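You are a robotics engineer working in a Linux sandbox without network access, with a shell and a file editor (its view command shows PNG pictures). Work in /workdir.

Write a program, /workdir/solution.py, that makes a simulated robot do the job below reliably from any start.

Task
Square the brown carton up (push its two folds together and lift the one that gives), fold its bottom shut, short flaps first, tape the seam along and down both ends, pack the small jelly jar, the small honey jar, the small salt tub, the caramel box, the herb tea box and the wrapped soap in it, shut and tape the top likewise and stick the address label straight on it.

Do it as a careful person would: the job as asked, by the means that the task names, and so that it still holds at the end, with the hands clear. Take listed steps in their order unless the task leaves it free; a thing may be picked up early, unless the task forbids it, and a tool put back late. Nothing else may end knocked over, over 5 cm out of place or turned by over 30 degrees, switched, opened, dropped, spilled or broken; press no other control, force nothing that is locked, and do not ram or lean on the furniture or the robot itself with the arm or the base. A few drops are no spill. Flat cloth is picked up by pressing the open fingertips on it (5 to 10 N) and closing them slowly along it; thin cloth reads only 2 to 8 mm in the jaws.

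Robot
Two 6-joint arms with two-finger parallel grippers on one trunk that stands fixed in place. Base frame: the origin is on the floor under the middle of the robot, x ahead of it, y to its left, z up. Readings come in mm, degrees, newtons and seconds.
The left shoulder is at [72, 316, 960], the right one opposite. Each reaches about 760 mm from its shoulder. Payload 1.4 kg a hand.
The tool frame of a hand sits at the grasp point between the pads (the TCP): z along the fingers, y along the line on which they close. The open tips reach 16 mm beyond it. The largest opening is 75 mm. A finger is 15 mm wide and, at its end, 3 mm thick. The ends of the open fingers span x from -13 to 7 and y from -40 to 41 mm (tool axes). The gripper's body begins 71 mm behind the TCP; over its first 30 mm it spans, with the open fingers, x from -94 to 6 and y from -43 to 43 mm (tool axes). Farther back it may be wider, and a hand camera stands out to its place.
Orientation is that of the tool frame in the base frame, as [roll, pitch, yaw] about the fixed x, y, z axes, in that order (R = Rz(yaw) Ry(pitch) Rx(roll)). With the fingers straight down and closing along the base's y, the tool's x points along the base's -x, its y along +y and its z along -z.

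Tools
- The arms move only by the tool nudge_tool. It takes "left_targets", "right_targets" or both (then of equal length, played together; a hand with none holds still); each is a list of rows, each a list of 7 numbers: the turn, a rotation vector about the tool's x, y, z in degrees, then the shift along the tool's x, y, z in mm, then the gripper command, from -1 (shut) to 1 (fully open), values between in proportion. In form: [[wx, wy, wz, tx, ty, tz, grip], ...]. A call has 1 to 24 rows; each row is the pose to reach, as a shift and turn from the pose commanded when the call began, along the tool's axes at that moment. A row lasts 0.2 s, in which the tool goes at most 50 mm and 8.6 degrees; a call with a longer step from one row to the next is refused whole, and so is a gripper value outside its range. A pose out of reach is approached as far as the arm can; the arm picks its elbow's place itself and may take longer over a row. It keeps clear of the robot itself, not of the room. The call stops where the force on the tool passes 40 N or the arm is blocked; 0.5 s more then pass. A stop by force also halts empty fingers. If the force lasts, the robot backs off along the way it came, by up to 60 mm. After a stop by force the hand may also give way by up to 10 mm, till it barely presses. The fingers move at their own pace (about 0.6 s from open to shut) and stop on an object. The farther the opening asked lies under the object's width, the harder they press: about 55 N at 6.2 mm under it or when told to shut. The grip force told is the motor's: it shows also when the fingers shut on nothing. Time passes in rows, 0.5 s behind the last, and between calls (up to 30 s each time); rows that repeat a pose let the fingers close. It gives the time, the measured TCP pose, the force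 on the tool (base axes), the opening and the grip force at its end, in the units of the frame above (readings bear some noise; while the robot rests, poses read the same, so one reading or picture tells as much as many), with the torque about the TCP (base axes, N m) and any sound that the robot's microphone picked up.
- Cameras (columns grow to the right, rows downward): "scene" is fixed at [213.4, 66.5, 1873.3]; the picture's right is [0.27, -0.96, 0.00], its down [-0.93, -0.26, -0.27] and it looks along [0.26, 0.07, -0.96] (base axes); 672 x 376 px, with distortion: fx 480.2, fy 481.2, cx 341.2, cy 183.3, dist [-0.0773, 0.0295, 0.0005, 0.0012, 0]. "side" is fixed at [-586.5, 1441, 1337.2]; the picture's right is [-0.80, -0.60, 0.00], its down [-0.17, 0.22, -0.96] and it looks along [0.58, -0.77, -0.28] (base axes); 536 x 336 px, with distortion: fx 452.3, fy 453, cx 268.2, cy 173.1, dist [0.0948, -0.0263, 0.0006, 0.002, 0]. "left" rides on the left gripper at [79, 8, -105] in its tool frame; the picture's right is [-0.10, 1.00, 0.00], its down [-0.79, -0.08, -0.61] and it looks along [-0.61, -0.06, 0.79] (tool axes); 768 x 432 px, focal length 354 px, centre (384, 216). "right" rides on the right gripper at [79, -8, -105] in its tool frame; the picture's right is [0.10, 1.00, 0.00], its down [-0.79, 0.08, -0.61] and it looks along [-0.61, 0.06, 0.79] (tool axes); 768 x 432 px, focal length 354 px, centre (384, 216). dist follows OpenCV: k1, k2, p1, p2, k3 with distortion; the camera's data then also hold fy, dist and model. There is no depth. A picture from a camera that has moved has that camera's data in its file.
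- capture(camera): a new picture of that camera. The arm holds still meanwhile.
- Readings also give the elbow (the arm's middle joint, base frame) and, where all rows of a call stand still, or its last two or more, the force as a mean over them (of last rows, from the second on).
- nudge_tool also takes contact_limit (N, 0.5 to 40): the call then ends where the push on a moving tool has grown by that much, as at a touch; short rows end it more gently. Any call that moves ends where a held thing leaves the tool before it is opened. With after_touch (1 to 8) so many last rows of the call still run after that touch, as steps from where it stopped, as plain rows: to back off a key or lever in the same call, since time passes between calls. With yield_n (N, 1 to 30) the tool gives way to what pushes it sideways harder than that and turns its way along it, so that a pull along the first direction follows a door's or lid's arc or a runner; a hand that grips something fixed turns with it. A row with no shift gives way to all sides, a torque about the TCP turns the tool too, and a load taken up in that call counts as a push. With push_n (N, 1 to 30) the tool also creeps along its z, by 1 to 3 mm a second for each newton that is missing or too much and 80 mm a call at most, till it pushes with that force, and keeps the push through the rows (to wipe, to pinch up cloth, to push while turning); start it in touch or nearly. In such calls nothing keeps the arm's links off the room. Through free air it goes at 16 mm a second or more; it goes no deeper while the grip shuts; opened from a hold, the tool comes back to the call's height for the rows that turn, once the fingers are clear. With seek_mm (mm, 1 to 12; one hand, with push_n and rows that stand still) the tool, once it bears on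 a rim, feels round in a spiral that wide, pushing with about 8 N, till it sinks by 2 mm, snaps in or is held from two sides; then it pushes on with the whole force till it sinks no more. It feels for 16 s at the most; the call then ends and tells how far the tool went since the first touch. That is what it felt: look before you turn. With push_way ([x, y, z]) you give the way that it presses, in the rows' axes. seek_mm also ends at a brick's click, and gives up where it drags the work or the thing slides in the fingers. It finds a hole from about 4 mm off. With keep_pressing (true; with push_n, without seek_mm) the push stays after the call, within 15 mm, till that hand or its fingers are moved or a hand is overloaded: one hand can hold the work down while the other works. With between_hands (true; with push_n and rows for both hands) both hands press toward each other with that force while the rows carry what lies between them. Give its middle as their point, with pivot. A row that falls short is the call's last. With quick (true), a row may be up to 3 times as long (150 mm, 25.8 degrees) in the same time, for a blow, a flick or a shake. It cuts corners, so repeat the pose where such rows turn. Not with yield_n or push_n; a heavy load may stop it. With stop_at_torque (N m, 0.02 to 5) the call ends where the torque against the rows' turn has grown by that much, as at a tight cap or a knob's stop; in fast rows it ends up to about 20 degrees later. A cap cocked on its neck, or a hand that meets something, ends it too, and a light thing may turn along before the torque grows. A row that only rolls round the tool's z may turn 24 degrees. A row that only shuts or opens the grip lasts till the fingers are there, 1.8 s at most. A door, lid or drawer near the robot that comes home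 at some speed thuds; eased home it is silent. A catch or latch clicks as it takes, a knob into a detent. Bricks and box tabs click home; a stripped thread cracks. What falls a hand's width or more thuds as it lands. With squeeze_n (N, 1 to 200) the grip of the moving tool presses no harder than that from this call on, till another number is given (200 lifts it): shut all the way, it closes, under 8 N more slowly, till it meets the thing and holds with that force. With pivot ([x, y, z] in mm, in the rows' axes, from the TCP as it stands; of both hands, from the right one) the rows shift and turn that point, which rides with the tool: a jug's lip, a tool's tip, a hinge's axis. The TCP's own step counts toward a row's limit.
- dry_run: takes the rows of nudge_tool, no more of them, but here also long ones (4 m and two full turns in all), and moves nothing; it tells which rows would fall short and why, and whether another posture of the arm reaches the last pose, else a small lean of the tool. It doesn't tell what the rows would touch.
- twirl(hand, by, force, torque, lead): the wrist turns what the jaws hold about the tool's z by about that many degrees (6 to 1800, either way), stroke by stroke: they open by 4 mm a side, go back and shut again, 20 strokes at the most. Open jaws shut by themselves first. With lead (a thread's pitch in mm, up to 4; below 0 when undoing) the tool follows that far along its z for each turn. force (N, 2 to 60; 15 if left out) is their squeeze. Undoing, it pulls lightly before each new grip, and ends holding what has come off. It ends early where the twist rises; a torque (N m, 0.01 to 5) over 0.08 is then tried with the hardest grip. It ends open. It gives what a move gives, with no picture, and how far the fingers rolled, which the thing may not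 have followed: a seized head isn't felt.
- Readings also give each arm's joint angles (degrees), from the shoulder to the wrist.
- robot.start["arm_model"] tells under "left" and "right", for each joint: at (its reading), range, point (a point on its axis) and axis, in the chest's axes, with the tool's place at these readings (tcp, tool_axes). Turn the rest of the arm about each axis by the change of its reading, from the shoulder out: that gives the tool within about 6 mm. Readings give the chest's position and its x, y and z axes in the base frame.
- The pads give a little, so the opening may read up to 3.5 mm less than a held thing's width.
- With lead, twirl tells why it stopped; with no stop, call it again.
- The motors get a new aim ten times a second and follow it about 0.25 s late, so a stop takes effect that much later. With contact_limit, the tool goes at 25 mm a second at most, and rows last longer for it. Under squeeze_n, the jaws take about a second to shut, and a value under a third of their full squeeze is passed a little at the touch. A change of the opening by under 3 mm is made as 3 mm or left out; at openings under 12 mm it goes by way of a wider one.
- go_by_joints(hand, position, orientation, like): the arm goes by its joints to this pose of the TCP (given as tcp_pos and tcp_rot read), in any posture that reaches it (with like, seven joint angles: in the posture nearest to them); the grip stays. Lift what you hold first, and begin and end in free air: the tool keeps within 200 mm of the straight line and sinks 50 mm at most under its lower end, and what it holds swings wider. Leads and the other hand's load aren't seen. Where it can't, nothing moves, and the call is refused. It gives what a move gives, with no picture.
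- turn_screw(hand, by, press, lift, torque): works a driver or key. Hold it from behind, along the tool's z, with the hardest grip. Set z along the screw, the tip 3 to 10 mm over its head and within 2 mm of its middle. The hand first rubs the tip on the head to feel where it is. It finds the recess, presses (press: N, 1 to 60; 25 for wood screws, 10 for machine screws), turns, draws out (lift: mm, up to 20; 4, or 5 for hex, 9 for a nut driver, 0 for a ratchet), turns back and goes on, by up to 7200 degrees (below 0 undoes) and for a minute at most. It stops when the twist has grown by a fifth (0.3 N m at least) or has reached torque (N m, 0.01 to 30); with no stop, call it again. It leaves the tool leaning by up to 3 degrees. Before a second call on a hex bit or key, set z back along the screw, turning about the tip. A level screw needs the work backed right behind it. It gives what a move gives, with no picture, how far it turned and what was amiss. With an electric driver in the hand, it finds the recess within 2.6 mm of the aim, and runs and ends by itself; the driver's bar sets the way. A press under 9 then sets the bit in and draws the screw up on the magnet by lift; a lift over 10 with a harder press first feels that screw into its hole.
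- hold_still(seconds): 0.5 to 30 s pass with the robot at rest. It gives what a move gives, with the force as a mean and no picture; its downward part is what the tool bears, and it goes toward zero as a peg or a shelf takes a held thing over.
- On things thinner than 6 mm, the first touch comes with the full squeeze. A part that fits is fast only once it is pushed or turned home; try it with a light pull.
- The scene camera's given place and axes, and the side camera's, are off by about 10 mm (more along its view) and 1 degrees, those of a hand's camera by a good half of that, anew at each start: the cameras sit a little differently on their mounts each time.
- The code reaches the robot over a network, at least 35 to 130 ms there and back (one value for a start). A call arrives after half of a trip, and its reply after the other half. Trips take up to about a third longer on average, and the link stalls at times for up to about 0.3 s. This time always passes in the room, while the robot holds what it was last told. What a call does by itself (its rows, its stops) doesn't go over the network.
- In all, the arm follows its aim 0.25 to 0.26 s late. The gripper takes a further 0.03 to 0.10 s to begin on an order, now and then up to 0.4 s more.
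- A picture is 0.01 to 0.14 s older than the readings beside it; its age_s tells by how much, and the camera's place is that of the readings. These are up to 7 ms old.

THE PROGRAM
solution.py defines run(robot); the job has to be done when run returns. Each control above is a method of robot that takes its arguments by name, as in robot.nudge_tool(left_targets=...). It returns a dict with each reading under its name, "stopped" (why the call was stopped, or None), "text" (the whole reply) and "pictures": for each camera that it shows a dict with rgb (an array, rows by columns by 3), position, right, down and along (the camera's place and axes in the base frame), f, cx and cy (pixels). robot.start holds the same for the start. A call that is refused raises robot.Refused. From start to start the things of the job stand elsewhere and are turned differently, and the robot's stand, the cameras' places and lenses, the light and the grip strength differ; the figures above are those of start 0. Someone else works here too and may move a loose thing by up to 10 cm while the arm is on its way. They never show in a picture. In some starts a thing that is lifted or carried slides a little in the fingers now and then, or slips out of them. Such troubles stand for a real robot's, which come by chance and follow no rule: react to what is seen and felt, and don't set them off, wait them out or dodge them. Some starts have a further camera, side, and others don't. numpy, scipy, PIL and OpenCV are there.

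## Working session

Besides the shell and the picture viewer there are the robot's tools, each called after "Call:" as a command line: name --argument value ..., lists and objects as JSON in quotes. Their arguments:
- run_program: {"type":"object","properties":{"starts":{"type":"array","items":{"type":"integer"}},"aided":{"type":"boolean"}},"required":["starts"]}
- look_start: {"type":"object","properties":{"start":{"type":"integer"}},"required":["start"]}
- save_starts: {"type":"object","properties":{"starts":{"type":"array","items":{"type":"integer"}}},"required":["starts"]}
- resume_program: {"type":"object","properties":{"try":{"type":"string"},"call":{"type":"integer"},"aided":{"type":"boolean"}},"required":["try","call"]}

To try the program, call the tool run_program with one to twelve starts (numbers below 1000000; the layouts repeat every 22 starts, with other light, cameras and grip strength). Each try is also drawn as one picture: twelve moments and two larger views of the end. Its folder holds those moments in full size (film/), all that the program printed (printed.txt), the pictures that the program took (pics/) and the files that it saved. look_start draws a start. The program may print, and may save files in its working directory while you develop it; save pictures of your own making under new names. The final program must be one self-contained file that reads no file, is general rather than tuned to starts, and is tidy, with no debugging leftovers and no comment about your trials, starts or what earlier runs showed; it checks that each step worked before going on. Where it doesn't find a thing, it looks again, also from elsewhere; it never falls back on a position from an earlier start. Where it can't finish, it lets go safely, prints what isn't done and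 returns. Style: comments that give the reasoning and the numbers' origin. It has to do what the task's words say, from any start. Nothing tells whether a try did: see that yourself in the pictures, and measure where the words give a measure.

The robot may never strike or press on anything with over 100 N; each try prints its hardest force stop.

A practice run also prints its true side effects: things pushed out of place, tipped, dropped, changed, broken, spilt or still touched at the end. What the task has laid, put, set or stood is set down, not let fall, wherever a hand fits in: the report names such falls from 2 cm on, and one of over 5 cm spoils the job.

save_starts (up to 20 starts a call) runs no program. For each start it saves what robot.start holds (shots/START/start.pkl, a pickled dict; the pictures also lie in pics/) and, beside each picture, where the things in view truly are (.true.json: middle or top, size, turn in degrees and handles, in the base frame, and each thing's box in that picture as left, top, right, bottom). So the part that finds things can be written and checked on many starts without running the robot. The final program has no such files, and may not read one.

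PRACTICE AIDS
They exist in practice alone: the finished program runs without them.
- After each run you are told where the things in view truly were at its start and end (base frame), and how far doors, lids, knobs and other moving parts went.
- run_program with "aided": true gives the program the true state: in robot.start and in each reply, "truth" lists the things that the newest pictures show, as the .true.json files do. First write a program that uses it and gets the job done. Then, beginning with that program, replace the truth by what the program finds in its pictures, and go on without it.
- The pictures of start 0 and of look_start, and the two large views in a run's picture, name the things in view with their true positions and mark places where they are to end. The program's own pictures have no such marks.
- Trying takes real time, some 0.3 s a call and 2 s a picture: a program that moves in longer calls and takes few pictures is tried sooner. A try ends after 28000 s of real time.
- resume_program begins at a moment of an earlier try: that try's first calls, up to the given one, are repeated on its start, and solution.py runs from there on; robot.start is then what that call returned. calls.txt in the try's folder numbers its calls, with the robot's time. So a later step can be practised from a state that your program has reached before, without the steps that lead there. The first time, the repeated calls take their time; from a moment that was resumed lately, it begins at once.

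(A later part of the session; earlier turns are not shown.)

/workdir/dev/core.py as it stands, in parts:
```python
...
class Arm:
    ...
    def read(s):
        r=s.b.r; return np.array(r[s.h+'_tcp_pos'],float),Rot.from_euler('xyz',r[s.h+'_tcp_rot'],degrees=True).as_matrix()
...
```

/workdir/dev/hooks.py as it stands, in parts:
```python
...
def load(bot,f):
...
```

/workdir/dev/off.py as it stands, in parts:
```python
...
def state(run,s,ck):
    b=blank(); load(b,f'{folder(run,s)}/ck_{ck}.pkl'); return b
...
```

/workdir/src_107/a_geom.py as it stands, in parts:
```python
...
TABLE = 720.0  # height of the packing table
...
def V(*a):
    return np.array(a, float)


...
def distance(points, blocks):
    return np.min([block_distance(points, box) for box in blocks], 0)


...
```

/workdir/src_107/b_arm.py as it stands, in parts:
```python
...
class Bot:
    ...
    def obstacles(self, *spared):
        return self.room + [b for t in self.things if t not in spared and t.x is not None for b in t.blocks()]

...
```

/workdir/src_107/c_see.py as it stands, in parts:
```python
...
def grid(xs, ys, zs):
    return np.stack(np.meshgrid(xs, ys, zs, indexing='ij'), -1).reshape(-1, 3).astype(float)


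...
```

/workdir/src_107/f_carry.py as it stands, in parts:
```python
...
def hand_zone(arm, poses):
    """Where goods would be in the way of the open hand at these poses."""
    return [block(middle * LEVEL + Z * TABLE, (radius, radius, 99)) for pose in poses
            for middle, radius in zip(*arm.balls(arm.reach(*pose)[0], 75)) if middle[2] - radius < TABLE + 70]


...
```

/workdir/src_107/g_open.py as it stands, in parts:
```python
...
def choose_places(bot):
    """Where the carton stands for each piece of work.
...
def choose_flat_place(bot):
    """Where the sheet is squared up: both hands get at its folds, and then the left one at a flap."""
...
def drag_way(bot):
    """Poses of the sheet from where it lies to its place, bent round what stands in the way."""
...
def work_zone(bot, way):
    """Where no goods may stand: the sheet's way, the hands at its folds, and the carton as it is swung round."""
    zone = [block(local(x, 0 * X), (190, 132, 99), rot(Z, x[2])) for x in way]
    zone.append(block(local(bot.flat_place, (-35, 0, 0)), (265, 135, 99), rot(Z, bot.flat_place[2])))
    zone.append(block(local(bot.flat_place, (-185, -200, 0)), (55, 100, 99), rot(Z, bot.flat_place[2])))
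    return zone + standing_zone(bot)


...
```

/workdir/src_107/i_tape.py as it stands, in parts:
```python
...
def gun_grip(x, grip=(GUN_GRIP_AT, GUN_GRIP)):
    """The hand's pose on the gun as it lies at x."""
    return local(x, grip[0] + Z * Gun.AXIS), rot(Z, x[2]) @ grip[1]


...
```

View /workdir/v/a.png

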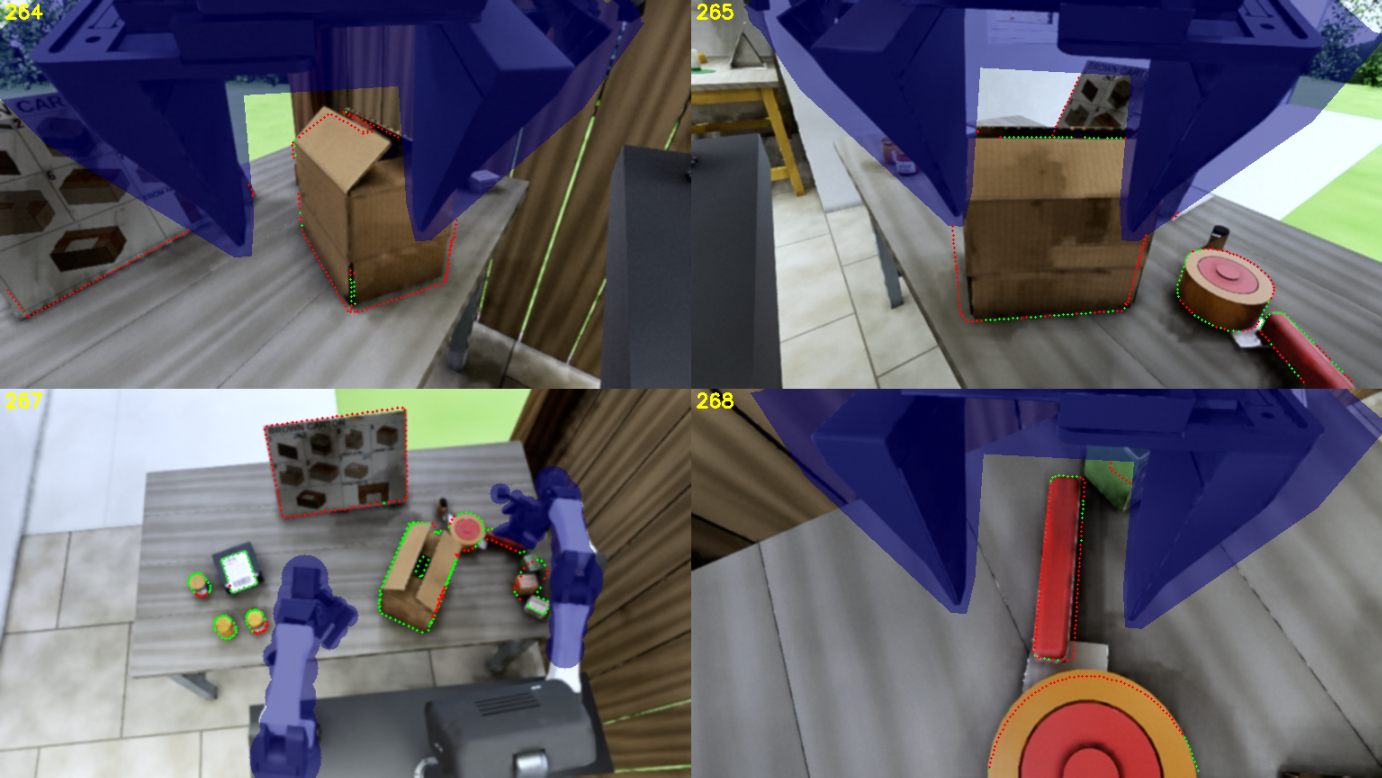

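```bash
cd /workdir; cat src/f_carry.py; grep -n "def arm_balls" -B32 -A22 src/a_geom.py; python3 - <<'E'
import pickle,numpy as np
P=pickle.load(open('runs/107_start31/pics.pkl','rb'))
for L in P:
    if L['n'] in (267,268):
        print([(n,None if x is None else x.round().tolist()) for c,n,s,x in L['things']])
        print([(t['name'],t.get('centre'),t.get('yaw'),t.get('size')) for t in L['r']['truth'] if 'box' in t['name'] or 'soap' in t['name']])
E
```

```text
# =====================================================================================
# Carrying the goods
# =====================================================================================
PINCH = V(-3, 0, 6)  # the middle of what the pads touch in a shallow grip
DEPTH = 15.0  # how far under a thing's top that point goes


def grips(item):
    """Tool axes that close level on the item: from all sides, leaning about the closing line."""
    headings = np.arange(0, 360, 15) if item.round else item.x[2] + np.arange(0, 360, 90)
    return np.array([tool(lean, yaw=h) for h in headings for lean in (0, -10, 10, -20, 20, 30, 40, 50)])


def rate_grips(bot, arm, item, Rs, p):
    """The merit of coming down with these tool axes on the item as it would stand at p."""
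    tcps = (p + Z * (item.size[2] - DEPTH) - Rs @ PINCH)[:, None] + V(0 * Z, 65 * Z)
    merit = bot.rate(arm, tcps, Rs[:, None], 75, bot.obstacles(item), 8, False, weight=3)
    return merit + 12 * (-Rs[:, 2, 2] - 1)


def width_in(item, R):
    return item.size[1] if item.round else abs(R[:, 1] @ rot(Z, item.x[2])) @ item.size


def take(bot, arm, item, choose):
    """Picks the item up with the tool axes that choose() gives for it as it stands."""
    for _ in range(4):
        R, yaw = choose(), item.x[2]
        bot.go(arm, item.p + Z * (item.size[2] + 55), R, 1, point=PINCH)
        if follow(bot, item, arm) > 25 or not item.round and abs(wrap(item.x[2] - yaw, 90)) > 20:
            continue
        R = R if item.round else rot(Z, wrap(item.x[2] - yaw, 90)) @ R
        p, width = item.p + Z * (item.size[2] - DEPTH), width_in(item, R)
        bot.play({arm: arm.plan([(p + Z * 40, R), (p + Z * 15,), (p,)], PINCH, step=20)})
        if arm.at(PINCH)[2] < p[2] + 8:  # otherwise a finger stands on something
            # Thin cartons are spoilt by a hard grip; glass is heavier and takes more.
            bot.play({arm: arm.plan([(None, None, -1)])}, squeeze_n=25 if item.round else 12)
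            if abs(arm.gap - width + 1) < 6:
                arm.load = item.weight, PINCH + R.T @ Z * (DEPTH - item.size[2] / 2)
                arm.held, item.grasp = V((*(PINCH + R.T @ Z * (27 + DEPTH - item.size[2])), 27)), (R, item.x[2])
                bot.move(arm, p + Z * 80, point=PINCH, step=25)
                if arm.gap > width - 8:
                    bot.things.remove(item)
                    item.holder = arm
                    return
                arm.load = arm.held = None
        bot.play({arm: arm.plan([(None, None, 1), (p + Z * 80,)], PINCH)})
    raise Failed(f'the {item.name} could not be picked up')


def put(bot, arm, item, p, R, rise=70):
    """Sets the held item down at p with the tool at R. If it slips out on the way, it is looked for."""
    width, grip = width_in(item, item.grasp[0]), p + Z * (item.size[2] - DEPTH)
    bot.go(arm, grip + Z * rise, R, point=PINCH)
    if arm.gap > width - 8:
        bot.play({arm: arm.plan([(grip + Z * 15,)], PINCH, step=25) + arm.plan([(grip,)], PINCH, rows=1)})
    held = arm.gap > width - 8
    arm.load = arm.held = item.holder = None
    bot.play({arm: arm.plan([(None, None, opening(min(75, width + 12)))])}, squeeze_n=200)
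    bot.move(arm, grip + Z * rise, point=PINCH, step=25)
    item.x = V(p[0], p[1], item.grasp[1] + heading(R @ item.grasp[0].T @ X))
    bot.things.append(item)
    if not held:
        look_for(bot, item, [], [arm])


def hand_for(bot, item):
    return bot.left if item.round else bot.right


def easiest(bot, items):
    """Of these items the one that leaves the hand most room, or a neighbour that has to go first."""
    def merit(item):
        return rate_grips(bot, hand_for(bot, item), item, grips(item), item.p).max()

    best = max(items, key=merit)
    if merit(best) > 12:
        return best
    return max([item for item in bot.items if item in bot.things and norm(item.p - best.p) < 110], key=merit)


def free_spot(bot, item, zone):
    """A place outside the zone where the upright hand reaches the item well."""
    spots = grid(np.arange(max(bot.edge + 60, 290), 620, 15), np.arange(bot.fence + 85, 660, 15), [TABLE])
    out = norm((spots - base(hand_for(bot, item).side)) * LEVEL)
    room, zone = distance(spots + Z * 30, bot.obstacles(item)), zone + hand_zone(bot.right, [gun_grip(bot.gun.x)])
    merit = np.minimum(room, 85) + np.minimum(distance(spots, zone) - 40, 0) * 3 - 0.02 * norm(spots - item.p) \
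        - np.maximum(out - 450, 0) * 0.5 - np.maximum(270 - out, 0)
    return spots[merit.argmax()]


def best_turn(bot, arm, item, R, spot):
    """The merit of setting the item down there from this grip, and the tool axes that do it best."""
    turns = np.arange(-90, 91, 15)
    Rs = rv(turns[:, None] * Z) @ R
    merit = rate_grips(bot, arm, item, Rs, spot) - 0.02 * abs(turns)
    return merit.max(), Rs[merit.argmax()]


def put_aside(bot, arm, zone):
    item = next(item for item in bot.items if item.holder is arm)
    spot = free_spot(bot, item, zone)
    put(bot, arm, item, spot, best_turn(bot, arm, item, item.grasp[0], spot)[1])


def set_aside(bot, item, zone):
    arm, spot = hand_for(bot, item), free_spot(bot, item, zone)

    def choose():
        Rs = grips(item)
        merit = rate_grips(bot, arm, item, Rs, item.p)
        return Rs[max(merit.argsort()[-10:], key=lambda i: merit[i] + best_turn(bot, arm, item, Rs[i], spot)[0])]

    take(bot, arm, item, choose)
    put_aside(bot, arm, zone)


def hand_zone(arm, poses):
    """Where goods would be in the way of the open hand at these poses."""
    return [block(middle * LEVEL + Z * TABLE, (radius, radius, 99)) for pose in poses
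            for middle, radius in zip(*arm.balls(arm.reach(*pose)[0], 75)) if middle[2] - radius < TABLE + 70]


def clear_for(bot, arm, poses):
    zone = hand_zone(arm, poses)
    for item in bot.items:
        if zone and item in bot.things and distance(item.p, zone) < 28:
            set_aside(bot, item, zone + standing_zone(bot))
171-def lever(side, q, point):
172-    """Joint torques (N m) per newton at a point given in tool axes: 6 x 3."""
173-    axes, origins, p, R = joint_axes(side, q)
174-    return np.cross(axes, (p + R @ point - origins) / 1000)
175-
176-
177-def own_weight(side, q):
178-    """Joint torques from the links' weight. The masses are rough: only the pattern matters."""
179-    axes, o, _, R = joint_axes(side, q)
180-    torque = np.zeros(6)
181-    for kg, middle, k in ((1.2, (o[1] + o[2]) / 2, 2), (1.0, (o[2] + o[3]) / 2, 3),
182-                          (0.5, (o[3] + o[4]) / 2, 4), (0.8, o[4] + R @ V(10, 0, 60), 6)):
183-        torque[:k] += np.cross(axes[:k], (middle - o[:k]) / 1000) @ (-9.81 * kg * Z)
184-    return torque
185-
186-
187-FINGER_ENDS = [0, 1, 2, 9, 10, 11]  # the balls of hand_balls that are meant to touch things
188-HAND_BALLS = 24
189-
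190-
191-def hand_balls(side, gap):
192-    """Balls (x, y, z, radius) that cover the fingers, their flared roots, the body and the camera."""
193-    g, balls = gap / 2, []
194-    for k in (1, -1):
195-        balls += [(-3, k * (g + 2), 10, 5), (-5, k * (g + 4), -3, 8), (-8, k * (g + 7), -20, 12),
196-                  (-25, k * (g + 8), -35, 13), (-8, k * (g + 12), -47, 15), (-42, k * (g + 12), -54, 15),
197-                  (-76, k * (g + 12), -56, 15), (-14, k * 25, -72, 20), (-74, k * 25, -72, 20)]
198-    balls += [(-44, 0, -100, 32), (-44, 0, -135, 32), (-44, 0, -166, 34),
199-              (82, -8 * side, -108, 20), (10, 0, -135, 8), (45, 0, -128, 8)]
200-    return np.array(balls, float)
201-
202-
203:def arm_balls(side, q, gap, held=None):
204-    """Middles and radii of balls that cover the hand, the links and what the hand holds."""
205-    p, R, (S, E, P, W, _, x5) = forward(side, q)
206-    own = hand_balls(side, gap) if held is None else np.r_[hand_balls(side, gap), held]
207-    links = [W - 70 * x5, (W + P) / 2 - 30 * x5] + [P + (E - P) * t for t in (0, .2, .4, .6, .8, 1)] \
208-        + [E + (S - E) * t for t in (.2, .4, .6)]
209-    middles = np.concatenate([p[..., None, :] + np.einsum('...ij,kj->...ki', R, own[:, :3]),
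210-                              np.stack(links, -2)], -2)
211-    return middles, np.r_[own[:, 3], 40, 38, 38, 36, 36, 36, 42, 52, 42, 36, 36]
212-
213-
[('carton', [482.0, -46.0, -29.0, 88.0, 86.0, 86.0, 61.0, 58.0]), ('instruction board', [780.0, 140.0, 4.0]), ('label', [561.0, 473.0, 17.0]), ('jelly jar', [419.0, 432.0, -1.0]), ('salt tub', [550.0, 600.0, 29.0]), ('honey jar', [410.0, 523.0, 7.0]), ('soap', [388.0, -393.0, 57.0]), ('tape gun', [601.0, -351.0, 59.0]), ('herb tea box', [488.0, -405.0, 24.0]), ('caramel box', [443.0, -375.0, 110.0])]
[('caramel box', [454.0, -376.0, 750.0], -91.0, [52.0, 40.0, 60.0]), ('herb tea box', [511.0, -409.0, 752.0], -169.0, [50.0, 50.0, 64.0]), ('wrapped soap', [386.0, -399.0, 737.0], -124.0, [54.0, 42.0, 34.0])]
[('carton', [482.0, -46.0, -29.0, 88.0, 86.0, 86.0, 61.0, 58.0]), ('instruction board', [780.0, 140.0, 4.0]), ('label', [561.0, 473.0, 17.0]), ('jelly jar', [419.0, 432.0, -1.0]), ('salt tub', [550.0, 600.0, 29.0]), ('honey jar', [410.0, 523.0, 7.0]), ('soap', [388.0, -393.0, 57.0]), ('tape gun', [601.0, -351.0, 59.0]), ('herb tea box', [488.0, -405.0, 24.0]), ('caramel box', [443.0, -375.0, 110.0])]
[('caramel box', [454.0, -376.0, 750.0], -91.0, [52.0, 40.0, 60.0]), ('herb tea box', [511.0, -409.0, 752.0], -169.0, [50.0, 50.0, 64.0]), ('wrapped soap', [386.0, -399.0, 737.0], -124.0, [54.0, 42.0, 34.0])]
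```

```bash
cd /workdir; export OMP_NUM_THREADS=1; cat dev/off.py | head -50; cat > /tmp/a.py <<'E'
exec(open('/workdir/dev/off.py').read())
b=state('107','31','open')
b=b[0] if isinstance(b,tuple) else b
choose_places(b); b.gun.x=V(601,-351,59.); choose_flat_place(b)
zone=work_zone(b,drag_way(b)); gz=hand_zone(b.right,[gun_grip(b.gun.x)])
item=[i for i in b.items if 'tea' in i.name][0]
xs=np.arange(260,700,20); ys=np.arange(-440,-160,20)
for name,bl in (('zone',zone),('gun',gz),('room',b.obstacles(item))):
    print(name,xs)
    for y in ys: print(y,distance(grid(xs,[y],[TABLE+30]),bl).clip(-9,99).round().astype(int))
E
python3 /tmp/a.py
```

```text
"""offline harness"""
import glob,pickle,sys,os,time,json
exec('\n'.join(open(f).read() for f in sorted(glob.glob('/workdir/src/*.py'))+['/workdir/dev/hooks.py']))
sys.path.insert(0,'/workdir'); from mont import mont
class Fake: pass
def blank():
    r=Fake(); r.start=pickle.load(open('/workdir/shots/17/start.pkl','rb')); return Bot(r)
def folder(run,s): return f'/workdir/runs/{int(run):03d}_start{s}'
def state(run,s,ck):
    b=blank(); load(b,f'{folder(run,s)}/ck_{ck}.pkl'); return b
def pictures(run,s,pick=lambda L:True,raw=False,b=None):
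    """views as the program had them; raw: without calibration"""
    d=folder(run,s); b=b or blank(); views=[]; T={}
    Ls=pickle.load(open(d+'/pics.pkl','rb')); files=sorted(glob.glob(d+'/pics/*.png'))[-len(Ls):]
    for L,file in zip(Ls,files):
        assert L['cam'] in file
        if not pick(L): continue
        b.reading=L['r']
        for a in b.arms:
            a.__dict__.update({k:v for k,v in L['arms'][a.name].items() if k!='error'})
            if not raw: a.error[:]=L['arms'][a.name]['error']; a.recalibrate()
        if not raw: b.scene_error[:]=L['scene_error']
        v=View(dict(L['pic'],rgb=cv2.imread(file)[:,:,::-1].copy()),b,getattr(b,L['cam'],None)); v.L=L; views.append(v)
        T.update({t['name']:t for t in L['r'].get('truth',[])})
    return b,views,T
def draw(v,things,others=()):
    im=np.clip(v.rgb*120,0,255).astype(np.uint8)[:,:,::-1].copy(); im[v.hidden>0]=im[v.hidden>0]//2+V(60,0,0).astype(np.uint8)
    for t in things:
        if t.x is None: continue
        rows,h=outline(v,t,others)
        if len(rows):
            o,d=find_edges(v.map(t.colour),h,rows,3)
            for r,o,d in zip(rows,o,d): cv2.circle(im,tuple(np.rint(r[3:5]).astype(int).tolist()),1,(0,255,0) if d>.2 and abs(o)<2 else (0,0,255),-1)
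    return im[::-1,::-1].copy() if v.arm else im
class Sim:
    """ideal stand-in: arms go where told; for catching bugs and clearances"""
    def __init__(s,b): s.b=b; s.t=0
    def reading(s):
        r=dict(s.b.reading); r.update(clock=s.t,stopped=None,text='')
        for a in s.b.arms:
            p,R,_=forward(a.side,a.goal); r[a.name+'_tcp_pos']=p; r[a.name+'_tcp_rot']=Rotation.from_matrix(R).as_euler('xyz',degrees=True)
            g=(a.grip+1)*37.5; r[a.name+'_finger_gap']=g if g>1 else s.width(a)
        return r
    def width(s,a):
        p,R=a.aim
        if a.held is not None and len(a.held)==1: return s.w
        if a.side==1 and (a.held is not None or norm(s.b.gun.p-p)<70): return 23
        for t in s.b.items:
            if norm(t.p+Z*45-p)<35: s.w=width_in(t,R)-1; return s.w
        return 3 if DEV.get('flap',1) else 0
zone [260 280 300 320 340 360 380 400 420 440 460 480 500 520 540 560 580 600 620 640 660 680]
-440 [99 99 99 99 99 99 99 99 99 99 99 93 88 87 90 97 99 99 99 99 99 99]
-420 [99 99 99 99 99 99 99 96 91 85 80 74 69 67 71 80 92 99 99 99 99 99]
-400 [99 99 99 99 94 88 82 77 71 66 60 55 49 47 52 64 79 96 99 99 99 99]
-380 [96 91 85 80 74 69 63 58 52 47 41 36 30 27 36 51 69 88 99 99 99 99]
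-360 [77 72 66 61 55 50 44 39 33 27 22 16 11  8 25 44 63 82 99 99 99 99]
-340 [58 52 47 41 36 30 25 19 14  8  3 -3 -8  0 19 38 57 77 96 99 99 99]
-320 [39 33 28 22 17 11  6  0 -5 -9 -9 -9 -9 -6 14 33 52 71 90 99 99 99]
-300 [19 14  8  3 -3 -8 -9 -9 -9 -9 -9 -9 -9 -9  8 27 46 66 85 99 99 99]
-280 [ 0 -5 -9 -9 -9 -9 -9 -9 -9 -9 -9 -9 -9 -9  3 22 41 60 79 97 99 99]
-260 [ 2 -9 -9 -9 -9 -9 -9 -9 -9 -9 -9 -9 -9 -9 -3 16 35 54 69 81 87 97]
-240 [ 8 -9 -9 -9 -9 -9 -9 -9 -9 -9 -9 -9 -9 -9 -9 11 26 42 60 62 69 81]
-220 [13 -6 -9 -9 -9 -9 -9 -9 -9 -9 -9 -9 -9 -9 -9  1 16 36 40 43 53 68]
-200 [19 -1 -9 -9 -9 -9 -9 -9 -9 -9 -9 -9 -9 -9 -9 -6 14 20 20 25 40 59]
-180 [23  4 -9 -9 -9 -9 -9 -9 -9 -9 -9 -9 -9 -9 -9 -9 -1  0  0 15 35 55]
gun [260 280 300 320 340 360 380 400 420 440 460 480 500 520 540 560 580 600 620 640 660 680]
-440 [99 99 99 99 99 99 99 99 99 99 84 67 52 42 34 22 14 11  9 11 27 46]
-420 [99 99 99 99 99 99 99 99 99 90 72 57 40 24 17 11 -3 -6 -9  5 19 33]
-400 [99 99 99 99 99 99 99 99 99 83 63 45 29 14  0 -7 -9 -9  1 -3  8 28]
-380 [99 99 99 99 99 99 99 99 99 80 60 40 20  0 -6 -9 -9 -9  2 -7  2 13]
-360 [99 99 99 99 99 99 99 99 99 80 60 40 20  0 -9 -7 -9 -9 -9 -7 -9 11]
-340 [99 99 99 99 99 99 99 99 99 81 61 41 22 10 -3 -7 -9 -3 -2 -2 -5 11]
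-320 [99 99 99 99 99 99 99 99 99 85 67 50 36 17  2 -6 -8 -3 17 14  7 18]
-300 [99 99 99 99 99 99 99 99 99 94 78 61 43 27 15 -5 -9  6 21 30 27 32]
-280 [99 99 99 99 99 99 99 99 99 99 87 70 56 37 19 12  8  8 25 45 47 50]
-260 [99 99 99 99 99 99 99 99 99 99 99 81 63 47 35 31 27 27 36 52 67 69]
-240 [99 99 99 99 99 99 99 99 99 99 99 91 76 63 54 50 47 47 53 64 79 89]
-220 [99 99 99 99 99 99 99 99 99 99 99 99 90 80 74 70 67 67 71 80 93 99]
-200 [99 99 99 99 99 99 99 99 99 99 99 99 99 98 93 90 87 87 90 97 99 99]
-180 [99 99 99 99 99 99 99 99 99 99 99 99 99 99 99 99 99 99 99 99 99 99]
room [260 280 300 320 340 360 380 400 420 440 460 480 500 520 540 560 580 600 620 640 660 680]
-440 [50 50 50 50 39 28 17 16 31 48 50 50 50 50 50 41 35 39 50 50 50 50]
-420 [70 70 58 39 22 11  0  4 20 37 54 70 68 50 35 24 15 23 40 57 70 70]
-400 [90 76 56 36 16 -1 -4 -4  9 26 43 62 62 42 23  7 -3 12 30 47 64 81]
-380 [99 79 61 43 26 10 -4 -4  2 20 40 60 63 44 25  8 -9  2 19 36 54 71]
-360 [99 88 71 54 37 21  4  7 18 30 45 64 70 53 36 19  1 -8  9 26 43 57]
-340 [99 99 82 65 48 32 20 24 35 46 58 73 80 63 46 29 12 -5 -1 16 33 37]
-320 [99 99 93 76 60 47 39 42 52 63 74 86 91 73 56 39 22  5 -9  5 22 17]
-300 [99 99 99 88 75 64 59 61 68 79 90 99 94 79 67 49 32 15 -2 -5  5  2]
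-280 [99 99 99 99 91 83 79 80 86 96 99 99 83 66 51 39 29 19  8 -2 -9 -8]
-260 [99 99 99 99 99 99 99 99 99 99 99 96 76 57 38 22 12  2 -9 -9 -9 -9]
-240 [99 99 99 99 99 99 99 99 99 99 99 94 74 54 34 14 -4 -9 -9 -9 -9 -9]
-220 [99 99 99 99 99 99 99 99 99 99 99 97 77 59 41 24  6 -9 -9 -9 -9 -9]
-200 [99 99 99 99 99 99 99 99 99 99 99 99 85 68 51 34 17  0 -9 -9 -9 -9]
-180 [99 99 99 99 99 99 99 99 99 99 96 84 75 72 61 44 27 10 -7 -9 -9  0]
```

```bash
cd /workdir; cat src/k_pack.py
```

```text
# =====================================================================================
# Packing. The hand has to go 12 cm down between the standing flaps. Each arm fills the row along its own
# long wall, with its camera outside that flap. The ends of a row are reached by setting the item down
# tilted: let go, it settles outward. The low soap needs the whole hand inside.
# =====================================================================================
FLOOR = 8.0  # the top of the shut flaps
# Each item's place along the seam and left of it, and the camera's heading against the seam.
CELLS = {'jelly jar': (76, 42, 90), 'honey jar': (-72, 42, 90), 'salt tub': (2, 46, 90),
         'caramel box': (-72, -42, -90), 'herb tea box': (70, -42, -90), 'soap': (0, -30, 180)}


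def climb(x, steps, merit):
    """Improves x by these steps, one or two at a time, for as long as merit(rows of x) grows."""
    moves = np.r_[np.zeros((1, len(x))), np.diag(steps), -np.diag(steps)]
    moves = np.unique((moves[:, None] + moves).reshape(-1, len(x)), axis=0)
    best = -np.inf
    while (merits := merit(x + moves)).max() > best + 0.01:
        x, best = x + moves[merits.argmax()], merits.max()
    return x, best


def lining(bot):
    """What the hand may meet in the carton."""
    walls, flaps, _ = bot.carton.panels(bot.carton.x)
    return walls + flaps + [block(local(bot.carton.x, (a, n, FLOOR + size[2] / 2)), size / 2, rot(Z, bot.carton.x[2]))
                            for a, n, size in bot.packed]


def stowing(bot, arm, item, lean, width):
    """The best way to stand the item near its cell: its merit, the place, and the pinch and tool axes at release."""
    carton, blocks, cell = bot.carton, lining(bot), V(*CELLS[item.name])

    def poses(x):  # x: place (2), the camera's heading, the tilt of the item's top (2), the height of release
        tilt = np.c_[x[:, 3:5], 0 * x[:, 0]] @ rot(Z, carton.x[2]).T + 1e-6 * X
        T, edge = rv(np.cross(Z, tilt)), unit(tilt) * width / 2
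        foot = local(carton.x, np.c_[x[:, :2], FLOOR + abs(x[:, 5])])
        pinch = foot + edge + np.einsum('kij,kj->ki', T, Z * (item.size[2] - DEPTH) - edge)
        return foot, pinch, T @ rv(Z * (carton.x[2] + x[:, 2:3] + 180)) @ tool(lean)

    def merit(x):
        foot, pinch, Rs = poses(x)
        hand = bot.rate(arm, (pinch - Rs @ PINCH)[:, None], Rs[:, None], width + 8, blocks, 8, False, ((), ()), 2)
        tilt = norm(x[:, 3:5])
        return hand + 2 * np.minimum(distance(foot + Z * 20, blocks) - item.size[0] / 2, 4) - 0.25 * norm(x[:, :2] - cell[:2]) \
            - abs(x[:, 2] - cell[2]) * (0.02 if item.round else 0.2) - 0.1 * tilt - 2 * np.maximum(tilt - 22, 0) \
            - 0.3 * abs(x[:, 5]) - 3 * np.maximum(abs(x[:, 5]) - 12, 0)

    starts = [np.r_[cell, -cell[0] / 4, across, 4] for across in (-10, 0, 10)]
    x, best = max((climb(x, (2, 2, 5, 2, 2, 2), merit) for x in starts), key=lambda found: found[1])
    return (best, x[:2], *(part[0] for part in poses(x[None])[1:]))


def way_out(bot, arm, item, pinch, R, gap):
    """Poses from the release up to where the item clears the flaps. The hand leans as its reach requires."""
    ways, blocks = [(pinch, R), (pinch - R[:, 2] * 20, R)], lining(bot)
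    shifts, turns = grid((-7, 0, 7), (-7, 0, 7), [22]), grid((-5, 0, 5), (-5, 0, 5), [0])
    shifts, turns = np.repeat(shifts, 9, 0), np.tile(turns, (9, 1))
    while ways[-1][0][2] < bot.carton.top[2] + FLAP + item.size[2]:
        ps, Rs = ways[-1][0] + shifts, rv(turns) @ ways[-1][1]
        merit = bot.rate(arm, (ps - Rs @ PINCH)[:, None], Rs[:, None], gap, blocks, 15, False, ((), ()))
        i = (merit - 0.1 * norm(shifts * LEVEL) - 0.1 * norm(turns)).argmax()
        ways.append((ps[i], Rs[i]))
    return ways


def stow(bot, item):
    """Stands the item in the carton. Tells whether it got there: it may slip out of the fingers on the way."""
    arm, carton, rated = hand_for(bot, item), bot.carton, {}

    def merit(R):
        key = round(np.degrees(np.arcsin(-R[2, 0]))), round(width_in(item, R))
        if key not in rated:
            rated[key] = stowing(bot, arm, item, *key)[0]
        return rated[key]

    def merits():
        Rs = grips(item)
        Rs = Rs[abs(Rs[:, 2, 0]) < sind(25)]
        return Rs, rate_grips(bot, arm, item, Rs, item.p), V(*map(merit, Rs))

    def choose():
        Rs, taking, placing = merits()
        return Rs[(taking + placing).argmax()]

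    def way_in():
        R = item.grasp[0]
        width = width_in(item, R)
        _, place, pinch, R = stowing(bot, arm, item, np.degrees(np.arcsin(-R[2, 0])), width)
        return place, way_out(bot, arm, item, pinch, R, width + 8)[::-1]

    if merits()[1].max() < 22:  # the steep hand doesn't get at it where it stands
        set_aside(bot, item, packing_zone(bot))
    take(bot, arm, item, choose)
    width = width_in(item, item.grasp[0])
    for _ in range(3):
        hover(bot, carton, lambda: {arm: (*way_in()[1][0], None, PINCH)}, [bot.other(arm)])
        if arm.gap < width - 8:
            arm.load = arm.held = item.holder = None
            bot.things.append(item)
            look_for(bot, item, [], [arm])
            return False
        place, ways = way_in()
        bot.play({arm: arm.plan(ways, PINCH, step=16)})
        short = arm.at(PINCH)[2] - ways[-1][0][2]
        LOG('   short', round(short), 'gap', arm.gap)
        if short < 20:  # otherwise the hand or the item stands on something
            arm.load = arm.held = item.holder = None
            bot.play({arm: arm.plan([(None, None, opening(width + 9))])}, squeeze_n=200)
            bot.packed.append((*place, item.size))
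        bot.play({arm: arm.plan(ways[-2::-1], PINCH, step=25)})
        if not item.holder:
            it(bot)
            return True
    raise Failed(f'the {item.name} does not go into the carton')


def packing_zone(bot):
    return [block(local(bot.carton.x, 0 * X), (150, 130, 99), rot(Z, bot.carton.x[2]))]


def pack(bot):
    bot.packed = []
    for name in CELLS:
        item = next(item for item in bot.items if item.name == name)
        while (first := easiest(bot, [item])) is not item:
            set_aside(bot, first, packing_zone(bot) + [block(item.p, (70, 70, 99))])
        watch(bot, bot.other(hand_for(bot, item)))
        if not any(stow(bot, item) for _ in range(3)):
            raise Failed(f'the {name} keeps slipping out')
    watch(bot, *bot.arms)
```

```bash
cd /workdir; cat src/c_see.py; sed -n 295,342p src/d_things.py; cat dev/sup.py
```

```text
# =====================================================================================
# Seeing. Things are unions of convex parts, and their outlines are fitted to colour edges.
# The same fit, with the arms' errors set free, calibrates the arms and the cameras.
# =====================================================================================
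FULL = 190  # colour classes are kept as bytes, with room for a third more than a full match


class View:
    """One picture, scaled so that the grey table reads (1, 1, 1), and its camera's place."""

    def __init__(self, picture, bot, arm=None):
        self.K = np.array([[picture['f'], 0, picture['cx']],
                           [0, picture.get('fy', picture['f']), picture['cy']], [0, 0, 1.0]])
        raw = np.asarray(picture['rgb'], np.uint8)
        if picture.get('dist') is not None:
            raw = cv2.undistort(raw, self.K, np.asarray(picture['dist'], float))
        self.raw, self.arm, self.maps = raw, arm, {}
        u, _, vt = np.linalg.svd(np.c_[picture['right'], picture['down'], picture['along']])
        self.told = np.asarray(picture['position'], float), u @ vt
        self.postures = [(a, a.joints(), a.gap) for a in bot.arms]
        if arm:
            q = arm.joints()
            self.q, self.gap, self.torque = q - PLAY * arm.lag / STICTION, arm.gap, arm.torque(q, arm.push)
            p, R, _ = forward(arm.side, q)
            self.mount = R.T @ (self.told[0] - p), R.T @ self.told[1]
        self.error = arm.error if arm else bot.scene_error
        self.place()
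        self.grey = self.table_grey(bot.greys.setdefault(arm.name if arm else 'scene', []))

    @property
    def rgb(self):
        return cv2.GaussianBlur(self.raw.astype(np.float32), (0, 0), 0.7) / self.grey

    def pose(self, error):
        if not self.arm:
            return self.told[0] + error[:3], rv(error[3:]) @ self.told[1]
        p, R, _ = forward(self.arm.side, self.q + error[OFFSET] + error[FLEX] * self.torque)
        T, shift = self.arm.foot(error)
        return T @ (p + R @ (self.mount[0] + error[CAM_SHIFT])) + shift, T @ R @ rv(error[CAM_TURN]) @ self.mount[1]

    def place(self):
        """Takes up the present calibration, and marks what the robot itself hides."""
        self.eye, self.axes = self.pose(self.error)
        self.hidden = np.where(self.raw.max(-1) == 0, 1, 0).astype(np.uint8)
        for arm, q, gap in self.postures:
            middles, radii = arm.balls(q, gap)
            skip = HAND_BALLS if arm is self.arm else 0
            for pixel, depth, r in zip(*self.project(middles[skip:]), radii[skip:]):
                if depth > 1.5 * r and abs(pixel).max() < 3000:
                    cv2.circle(self.hidden, tuple(map(int, pixel)), int(self.K[0, 0] * (r + 10) / depth), 1, -1)
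        if self.arm:
            g = self.gap / 2
            finger = [(7, g - 2, 19), (7, g + 5, 19), (-12, g - 2, 17), (-26, g - 2, -20), (-92, g - 2, -50),
                      (8, g + 32, -50), (8, g + 32, -72), (8, g - 2, -72)]
            slides = [(x, y, z) for x in (8, -94) for y in (-g - 30, g + 30) for z in (-60, -72)]
            for part in (V(*finger), V(*finger) * V(1, -1, 1), V(*slides)):
                Q = (part - self.mount[0] - self.error[CAM_SHIFT]) @ self.mount[1] @ self.K.T
                fill(self.hidden, Q[:, :2] / Q[:, 2:])

    def project(self, points):
        Q = (points - self.eye) @ self.axes @ self.K.T
        return Q[..., :2] / np.maximum(Q[..., 2:], 1), Q[..., 2]

    def ray(self, pixels):
        return np.c_[pixels, np.ones(len(pixels))] @ np.linalg.inv(self.K).T @ self.axes.T

    def sample(self, image, points):
        """The picture's values at these points, and which of the points are in sight."""
        pixels, depth = self.project(points)
        height, width = self.hidden.shape
        u, v = np.rint(np.clip(pixels, -1, 2000)).astype(int).T
        u, v = u.T, v.T
        seen = (depth > 30) & (u >= 0) & (v >= 0) & (u < width) & (v < height)
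        u, v = u * seen, v * seen
        return image[v, u], seen & (self.hidden[v, u] == 0)

    def table_grey(self, known):
        """The table's colour. A camera keeps its cast, so a picture with little table in it takes that of the others."""
        rgb, seen = self.sample(self.raw, grid(np.arange(330, 760, 8), np.arange(-540, 640, 8), [TABLE]))
        rgb = rgb[seen] + 1.0
        dull = rgb[(np.ptp(rgb, axis=1) < 0.22 * rgb.max(1)) & (rgb.max(1) > 50)]
        if len(dull) > 100:
            known.append(np.median(dull, 0))
        return np.float32(known[-1] if len(dull) > 100 else np.median(known or self.raw.reshape(-1, 3), 0))

    def map(self, colour):
        """How well each pixel fits a colour class, from 0 to FULL."""
        if colour not in self.maps:
            r, g, b = np.moveaxis(self.rgb, -1, 0)
            total = r + g + b + 0.3  # the constant keeps the grain of dark pixels out
            self.maps[colour] = (FULL * colour((r - b) / total, (2 * g - r - b) / total, total / 3.3)).astype(np.uint8)
        return self.maps[colour]


def sightings(views, colour, points):
    """The sum of a colour class over the views that show each point, and their number."""
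    samples = [view.sample(view.map(colour), points) for view in views]
    return sum(value * seen / FULL for value, seen in samples), sum(seen for _, seen in samples)


def fill(image, pixels):
    hull = cv2.convexHull(np.clip(pixels * 4, -30000, 30000).astype(np.int32))
    cv2.fillConvexPoly(image, hull, 1, shift=2)


def ramp(x, zero, one):
    return np.clip((x - zero) / (one - zero), 0, 1)


class Thing:
    """Something to be seen: x holds its pose, `spread` how far a fit may expect to move each entry."""
    spread = V(25, 25, 15)
    reaches, enough = (12, 8, 5, 3), (0.45, 15)  # for a fit: the search widths, and the least support and points
    yaws, turns = (0,), (0,)  # the headings that a search tries, and those that the fits after it add

    def __init__(self, name, colour, x=None):
        self.name, self.colour, self.x = name, colour, x
        self.support = 0.0  # the share of its visible outline that the last fit found
        self.found = 0  # the number of outline points that it found

    @property
    def p(self):
        return V(self.x[0], self.x[1], TABLE)

    def parts(self, x):
        raise NotImplementedError

    def search(self, views, poses):
        """Scores poses by the thing's probes: groups of (points in its axes, colour, wanted 1 or 0).

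        Each group gives the mean agreement over all sightings of its points; the worst group counts most.
        """
        score, alive = np.ones(len(poses)), np.arange(len(poses))
        for points, colour, wanted in self.probes():
            for some in np.array_split(alive, len(alive) // 8000 + 1):
                along = toward(poses[some, 2])[:, None]
                world = (poses[some, None] * LEVEL + along * points[:, :1]
                         + np.cross(Z, along) * points[:, 1:2] + Z * (TABLE + points[:, 2:]))
                total, count = (a.sum(1) for a in sightings(views, colour, world))
                score[some] *= (total if wanted else count - total) / (count + 0.3 * len(points))
            keep = score[alive] >= 0.25 * score[alive].max()
            score[alive[~keep]] = 0
            alive = alive[keep]
        return score

    def bulk(self):
        """The parts that can hide other things."""
        return self.parts(self.x)

    def confirm(self, views, others, pose):
        """Fits the outline from this pose on, and tells whether enough of it was there."""
        self.x = pose if self.x is None else np.r_[pose, self.x[3:]]
        fit(views, [self], others, self.reaches)
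        return self.support > self.enough[0] and self.found > self.enough[1]


def outline(view, thing, others):
    """Points every 5 px on the thing's outline: the corners they lie between, pixels, normals."""
    shape = view.hidden.shape
    own, hidden = np.zeros(shape, np.uint8), view.hidden.copy()
    for other in others:
        if other is not thing and other.x is not None:
            for part in other.bulk():
                pixels, depth = view.project(part)
                if depth.min() > 20:
                    fill(hidden, pixels + 3 * unit(pixels - pixels.mean(0)))
    rows, first = [], 0
    for part in thing.parts(thing.x):
        pixels, depth = view.project(part)
        if depth.min() > 20:
            fill(own, pixels)
            hull = cv2.convexHull(pixels.astype(np.float32), returnPoints=False)[:, 0]
            for i, j in zip(hull, np.roll(hull, -1)):
                edge = pixels[j] - pixels[i]
                count = min(int(norm(edge) / 5 + 0.6), 200)
                if count:
                    t = (np.arange(count) + 0.5) / count
                    normal = unit(V(edge[1], -edge[0]))
                    # Even steps in the picture are uneven along the edge itself.
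                    rows.append(np.c_[np.full((count, 2), (first + i, first + j)),
                                      t * depth[i] / (t * depth[i] + (1 - t) * depth[j]),
                                      pixels[i] + t[:, None] * edge, np.tile(normal, (count, 1))])
        first += len(part)
    rows = np.concatenate(rows) if rows else np.zeros((0, 7))
    rows = rows[(rows[:, 3:5] > 6).all(1) & (rows[:, 3:5] < V(*shape[::-1]) - 7).all(1)]
    u, v = np.rint(rows[:, 3:5] + 2.5 * rows[:, 5:]).astype(int).T
    return rows[(own[v, u] == 0) & (hidden[v, u] == 0)], hidden


def find_edges(image, hidden, rows, reach):
    """For each outline point, how far out along its normal the colour steps down, and how much."""
    half = max(2.0, reach / 3)
    steps = np.arange(-reach - half, reach + half + 0.01, half / 4)
    grid = (rows[:, None, 3:5] + rows[:, None, 5:] * steps[:, None]).astype(np.float32)
    values = cv2.remap(image, grid[..., 0], grid[..., 1], cv2.INTER_LINEAR)
    blind = cv2.remap(hidden, grid[..., 0], grid[..., 1], cv2.INTER_NEAREST, borderValue=1)
    window = np.lib.stride_tricks.sliding_window_view
    drop = window(values, 9, 1) @ V(1, 1, 1, 1, 0, -1, -1, -1, -1) / (4 * FULL) * (window(blind, 9, 1).max(-1) == 0)
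    steps = steps[4:-4]
    k = (drop * (1 - 0.3 * abs(steps) / reach)).argmax(1)
    i, inner = np.arange(len(k)), k.clip(1, len(steps) - 2)
    a, b, c = drop[i, inner - 1], drop[i, inner], drop[i, inner + 1]
    offset = steps[inner] + half / 4 * np.clip(0.5 * (a - c) / np.minimum(a - 2 * b + c, -1e-6), -1, 1)
    return offset, b * (k == inner)


SCENE_SPREAD = V(8, 8, 15, 0.8, 0.8, 0.8)  # the scene camera is told to about 10 mm and 1 degree
SHAKE = V(1, 1, 1, 0.15, 0.15, 0.15)  # what calibration leaves of one picture's own error


def fit(views, things, others=(), reaches=(12, 8, 5, 3, 3), calibrate=False, spread=None):
    """Gauss-Newton fit of the things' poses, with the edges searched ever nearer (px)."""
    cameras = {v.arm: v.error for v in views} if calibrate else {}
    errors = list(cameras.values())
    shakes = [np.zeros(6) for _ in views]
    for t in things:
        t.x = np.array(t.x, float)
    unknown = errors + [t.x for t in things] + shakes
    sigma = np.concatenate([arm.spread if arm else SCENE_SPREAD for arm in cameras]
                           + [t.spread if spread is None else spread for t in things] + [SHAKE] * len(views))
    first = dict(zip(map(id, unknown), np.cumsum([0] + [len(u) for u in unknown])))
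    prior = np.concatenate([arm.usual if arm else np.zeros(6) for arm in cameras] + unknown[len(errors):])

    def columns(u):
        return slice(first[id(u)], first[id(u)] + len(u))

    for reach in reaches:
        H, g = np.diag(sigma ** -2.0), (prior - np.concatenate(unknown)) / sigma ** 2
        points = [np.concatenate(t.parts(t.x)) for t in things]
        slopes = [np.stack([(np.concatenate(t.parts(t.x + 0.1 * d)) - P) / 0.1 for d in np.eye(len(t.x))], -1)
                  for t, P in zip(things, points)]
        counts = np.zeros((len(things), 2))
        for view, shake in zip(views, shakes):
            eye, axes = view.pose(view.error)
            view.eye, view.axes = eye + shake[:3], rv(shake[3:]) @ axes
            if calibrate:
                moved = [view.pose(view.error + 0.01 * d) for d in np.eye(len(view.error))]
                sway = np.array([np.r_[e - eye, rotvec(a @ axes.T)] for e, a in moved]).T / 0.01
            for thing, P, dP, count in zip(things, points, slopes, counts):
                rows, hidden = outline(view, thing, others)
                if len(rows) < 3:
                    continue
                zoom = view.K[0, 0] / norm(thing.p - view.eye)  # px per mm
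                offset, drop = find_edges(view.map(thing.colour), hidden, rows, max(3, reach * min(1, 1.5 * zoom)))
                i, j, t = rows[:, 0].astype(int), rows[:, 1].astype(int), rows[:, 2:3]
                sight = P[i] * (1 - t) + P[j] * t - view.eye
                n = rows[:, 5:]
                pull = np.c_[n, -(n * rows[:, 3:5]).sum(1)] @ view.K @ view.axes.T / (sight @ view.axes[:, 2:])
                J = np.zeros((len(rows), len(prior)))
                J[:, columns(thing.x)] = np.einsum('ni,nik->nk', pull, dP[i] * (1 - t[..., None]) + dP[j] * t[..., None])
                J[:, columns(shake)] = -np.c_[pull, np.radians(np.cross(sight, pull))]
                if calibrate:
                    J[:, columns(view.error)] = J[:, columns(shake)] @ sway
                scale = max(1.0, reach / 3)
                weight = ramp(drop, 0.15, 0.45) / (scale ** 2 + offset ** 2)
                H += J.T @ (J * weight[:, None])
                g += J.T @ (weight * offset)
                count += ((drop > 0.2) & (abs(offset) < 2)).sum(), len(rows)
        step = np.linalg.solve(H, g)
        for u in unknown:
            u += step[columns(u)]
    for arm in filter(None, cameras):
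        arm.recalibrate()
    for view in views:
        view.eye, view.axes = view.pose(view.error)
    doubt = np.sqrt(np.diag(np.linalg.inv(H)))
    for thing, (found, tried) in zip(things, counts):
        thing.found, thing.support, thing.doubt = int(found), found / max(tried, 1), doubt[columns(thing.x)]


def grid(xs, ys, zs):
    return np.stack(np.meshgrid(xs, ys, zs, indexing='ij'), -1).reshape(-1, 3).astype(float)


def find_mount(arm, views):
    """Where the camera sits on the hand, from the two open fingertips.

    They are what stays dark in all pictures. Their ends lie at (4.3, +-39, 16) in tool axes.
    """
    grey = np.max([v.rgb.mean(-1) for v in views], 0)
    dark = (grey < 0.5 * (np.percentile(grey[300:350, 150:620], 20) + np.median(grey[110:150, 220:550])))
    count, labels = cv2.connectedComponents(dark.astype(np.uint8))
    tips = []
    for x0, x1 in ((220, 384), (384, 550)):
        finger = np.bincount(labels[260:300, x0:x1].ravel(), minlength=count + 1)[1:].argmax() + 1
        ys, xs = np.nonzero(labels[:, x0:x1] == finger)
        if len(ys):
            tips.append((x0 + xs[ys <= ys.min() + 2].mean(), ys.min() - 1.0, 1))
    if len(tips) == 2:
        view = views[0]
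        rays = unit(V(*tips) @ np.linalg.inv(view.K).T @ view.mount[1].T)
        across = [np.eye(3) - np.outer(r, r) for r in rays]
        ends = [V(4.3, k * (view.gap / 2 + 1.5), 16) for k in (-1, 1)]
        eye = np.linalg.solve(sum(across), sum(A @ e for A, e in zip(across, ends)))
        if norm(eye - view.mount[0]) < 40 and max(norm(A @ (e - eye)) for A, e in zip(across, ends)) < 1.5:
            arm.error[CAM_SHIFT] = arm.usual[CAM_SHIFT] = eye - view.mount[0]
            arm.spread[CAM_SHIFT] = 0.7
            return True
    return False


    def blocks(self):
        return [block(local(self.x, self.face([(0, 150)])[0] + X * 40), (40, 205, 150), rot(Z, self.x[2]) @ self.LEAN)]

    def probes(self):
        drawn = [(u + d, w) for u, w in ((-152, 213), (-52, 222), (48, 226), (148, 228), (-150, 128), (-52, 138),
                                         (48, 120), (-100, 32), (100, 62)) for d in (-15, 15)]
        blank = [(u, w) for u in (-105, 0, 100) for w in (130, 225)] + [(u, w) for u in (-150, -50, 50, 150)
                                                                        for w in (90, 178)] + [(0, 50), (150, 135)]
        return [(self.face(drawn), brown, 1), (self.face(blank), brown, 0)]

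    def bulk(self):
        return []

    def confirm(self, views, others, pose):
        self.x = pose
        return self.score > 0.3


def locate(bot, views, thing, near=None, within=130):
    """Searches the table, or the part round `near`, and fits the best match. Tells whether it is convincing."""
    xs, ys = (np.arange(230, 960, 10), np.arange(-650, 800, 10)) if near is None else \
        (np.arange(c - within, c + within + 1, 10) for c in near[:2])
    poses = grid(xs, ys, thing.yaws)
    for box in bot.obstacles(thing):
        poses = poses[block_distance(poses * LEVEL + Z * box[0][2], box) > 12]
    score = thing.search(views, poses) if len(poses) else np.zeros(1)
    before, trials = thing.x, [(False, 0, 0, thing.x)]
    for _ in range(3):
        thing.score = score.max()
        if thing.score < 0.015 or max(trial[:2] for trial in trials) > (True, thing.enough[0] + 0.12):
            break
        pose = poses[score.argmax()]
        for turn in thing.turns:
            thing.x = before
            trials.append((thing.confirm(views, bot.things, pose + Z * turn), thing.support, thing.found, thing.x))
        score = score * (norm((poses - pose) * V(1, 1, 2 * (len(thing.yaws) > 1))) > 40)
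    good, thing.support, thing.found, x = max(trials, key=lambda trial: trial[:2])
    thing.x = x if good else before
    return good


def find_fence(views):
    """The y at which the grey table ends on the right. A fence may stand right there."""
    ys = np.arange(-440, -800, -10.0)
    points = grid(np.arange(430, 800, 20), ys, [TABLE]).reshape(-1, len(ys), 3)
    total, count = (a.sum(0) for a in sightings(views, grey, points))
    share = total / (count + 1)
    return ys[np.cumsum(share - 0.45).argmax()]
import re,glob,sys,numpy as np
rows=[]
for f in sorted(sum([glob.glob(f'runs/{r}_*/log.txt') for r in sys.argv[1:]],[])):
    stage=None; prev=''
    for l in open(f):
        if l.startswith('CKPT'): stage=l.split()[1]
        m=re.match(r'\s+(saw carton|glance) \[([^\]]*)\] moved (\S+) sup ([\d.]+)/(\d+).*cin \[(\S+), (\S+), (\S+)\] yaw (\S+)',l)
        if m:
            x=np.array(m[2].split(),float); t=np.array([m[6],m[7],m[8],m[9]],float)
            if not(t[2]>885 or 815<t[2]<830): continue
            rows.append((stage,m[1][0],float(m[4]),int(m[5]),np.hypot(*(x[:2]-t[:2])),abs((x[2]-t[3]+45)%90-45),f[5:16],prev))
        if l.startswith('#'): prev=l.split()[2]
import collections
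for kind in 'sg':
  for lo,hi in ((0,.5),(.5,.55),(.55,.6),(.6,.65),(.65,.7),(.7,.8),(.8,1.1)):
    r=[q for q in rows if q[1]==kind and lo<=q[2]<hi]
    if r: print(kind,lo,len(r),'err',np.percentile([q[4] for q in r],[50,90,100]).round(),'yaw',np.percentile([q[5] for q in r],[50,90,100]).round(),dict(collections.Counter(q[7][:18] for q in r)) if lo<.65 else '')
print(sorted((q[2],q[3],round(q[4]),q[6]) for q in rows if q[1]=='g' and q[2]<.55))
```

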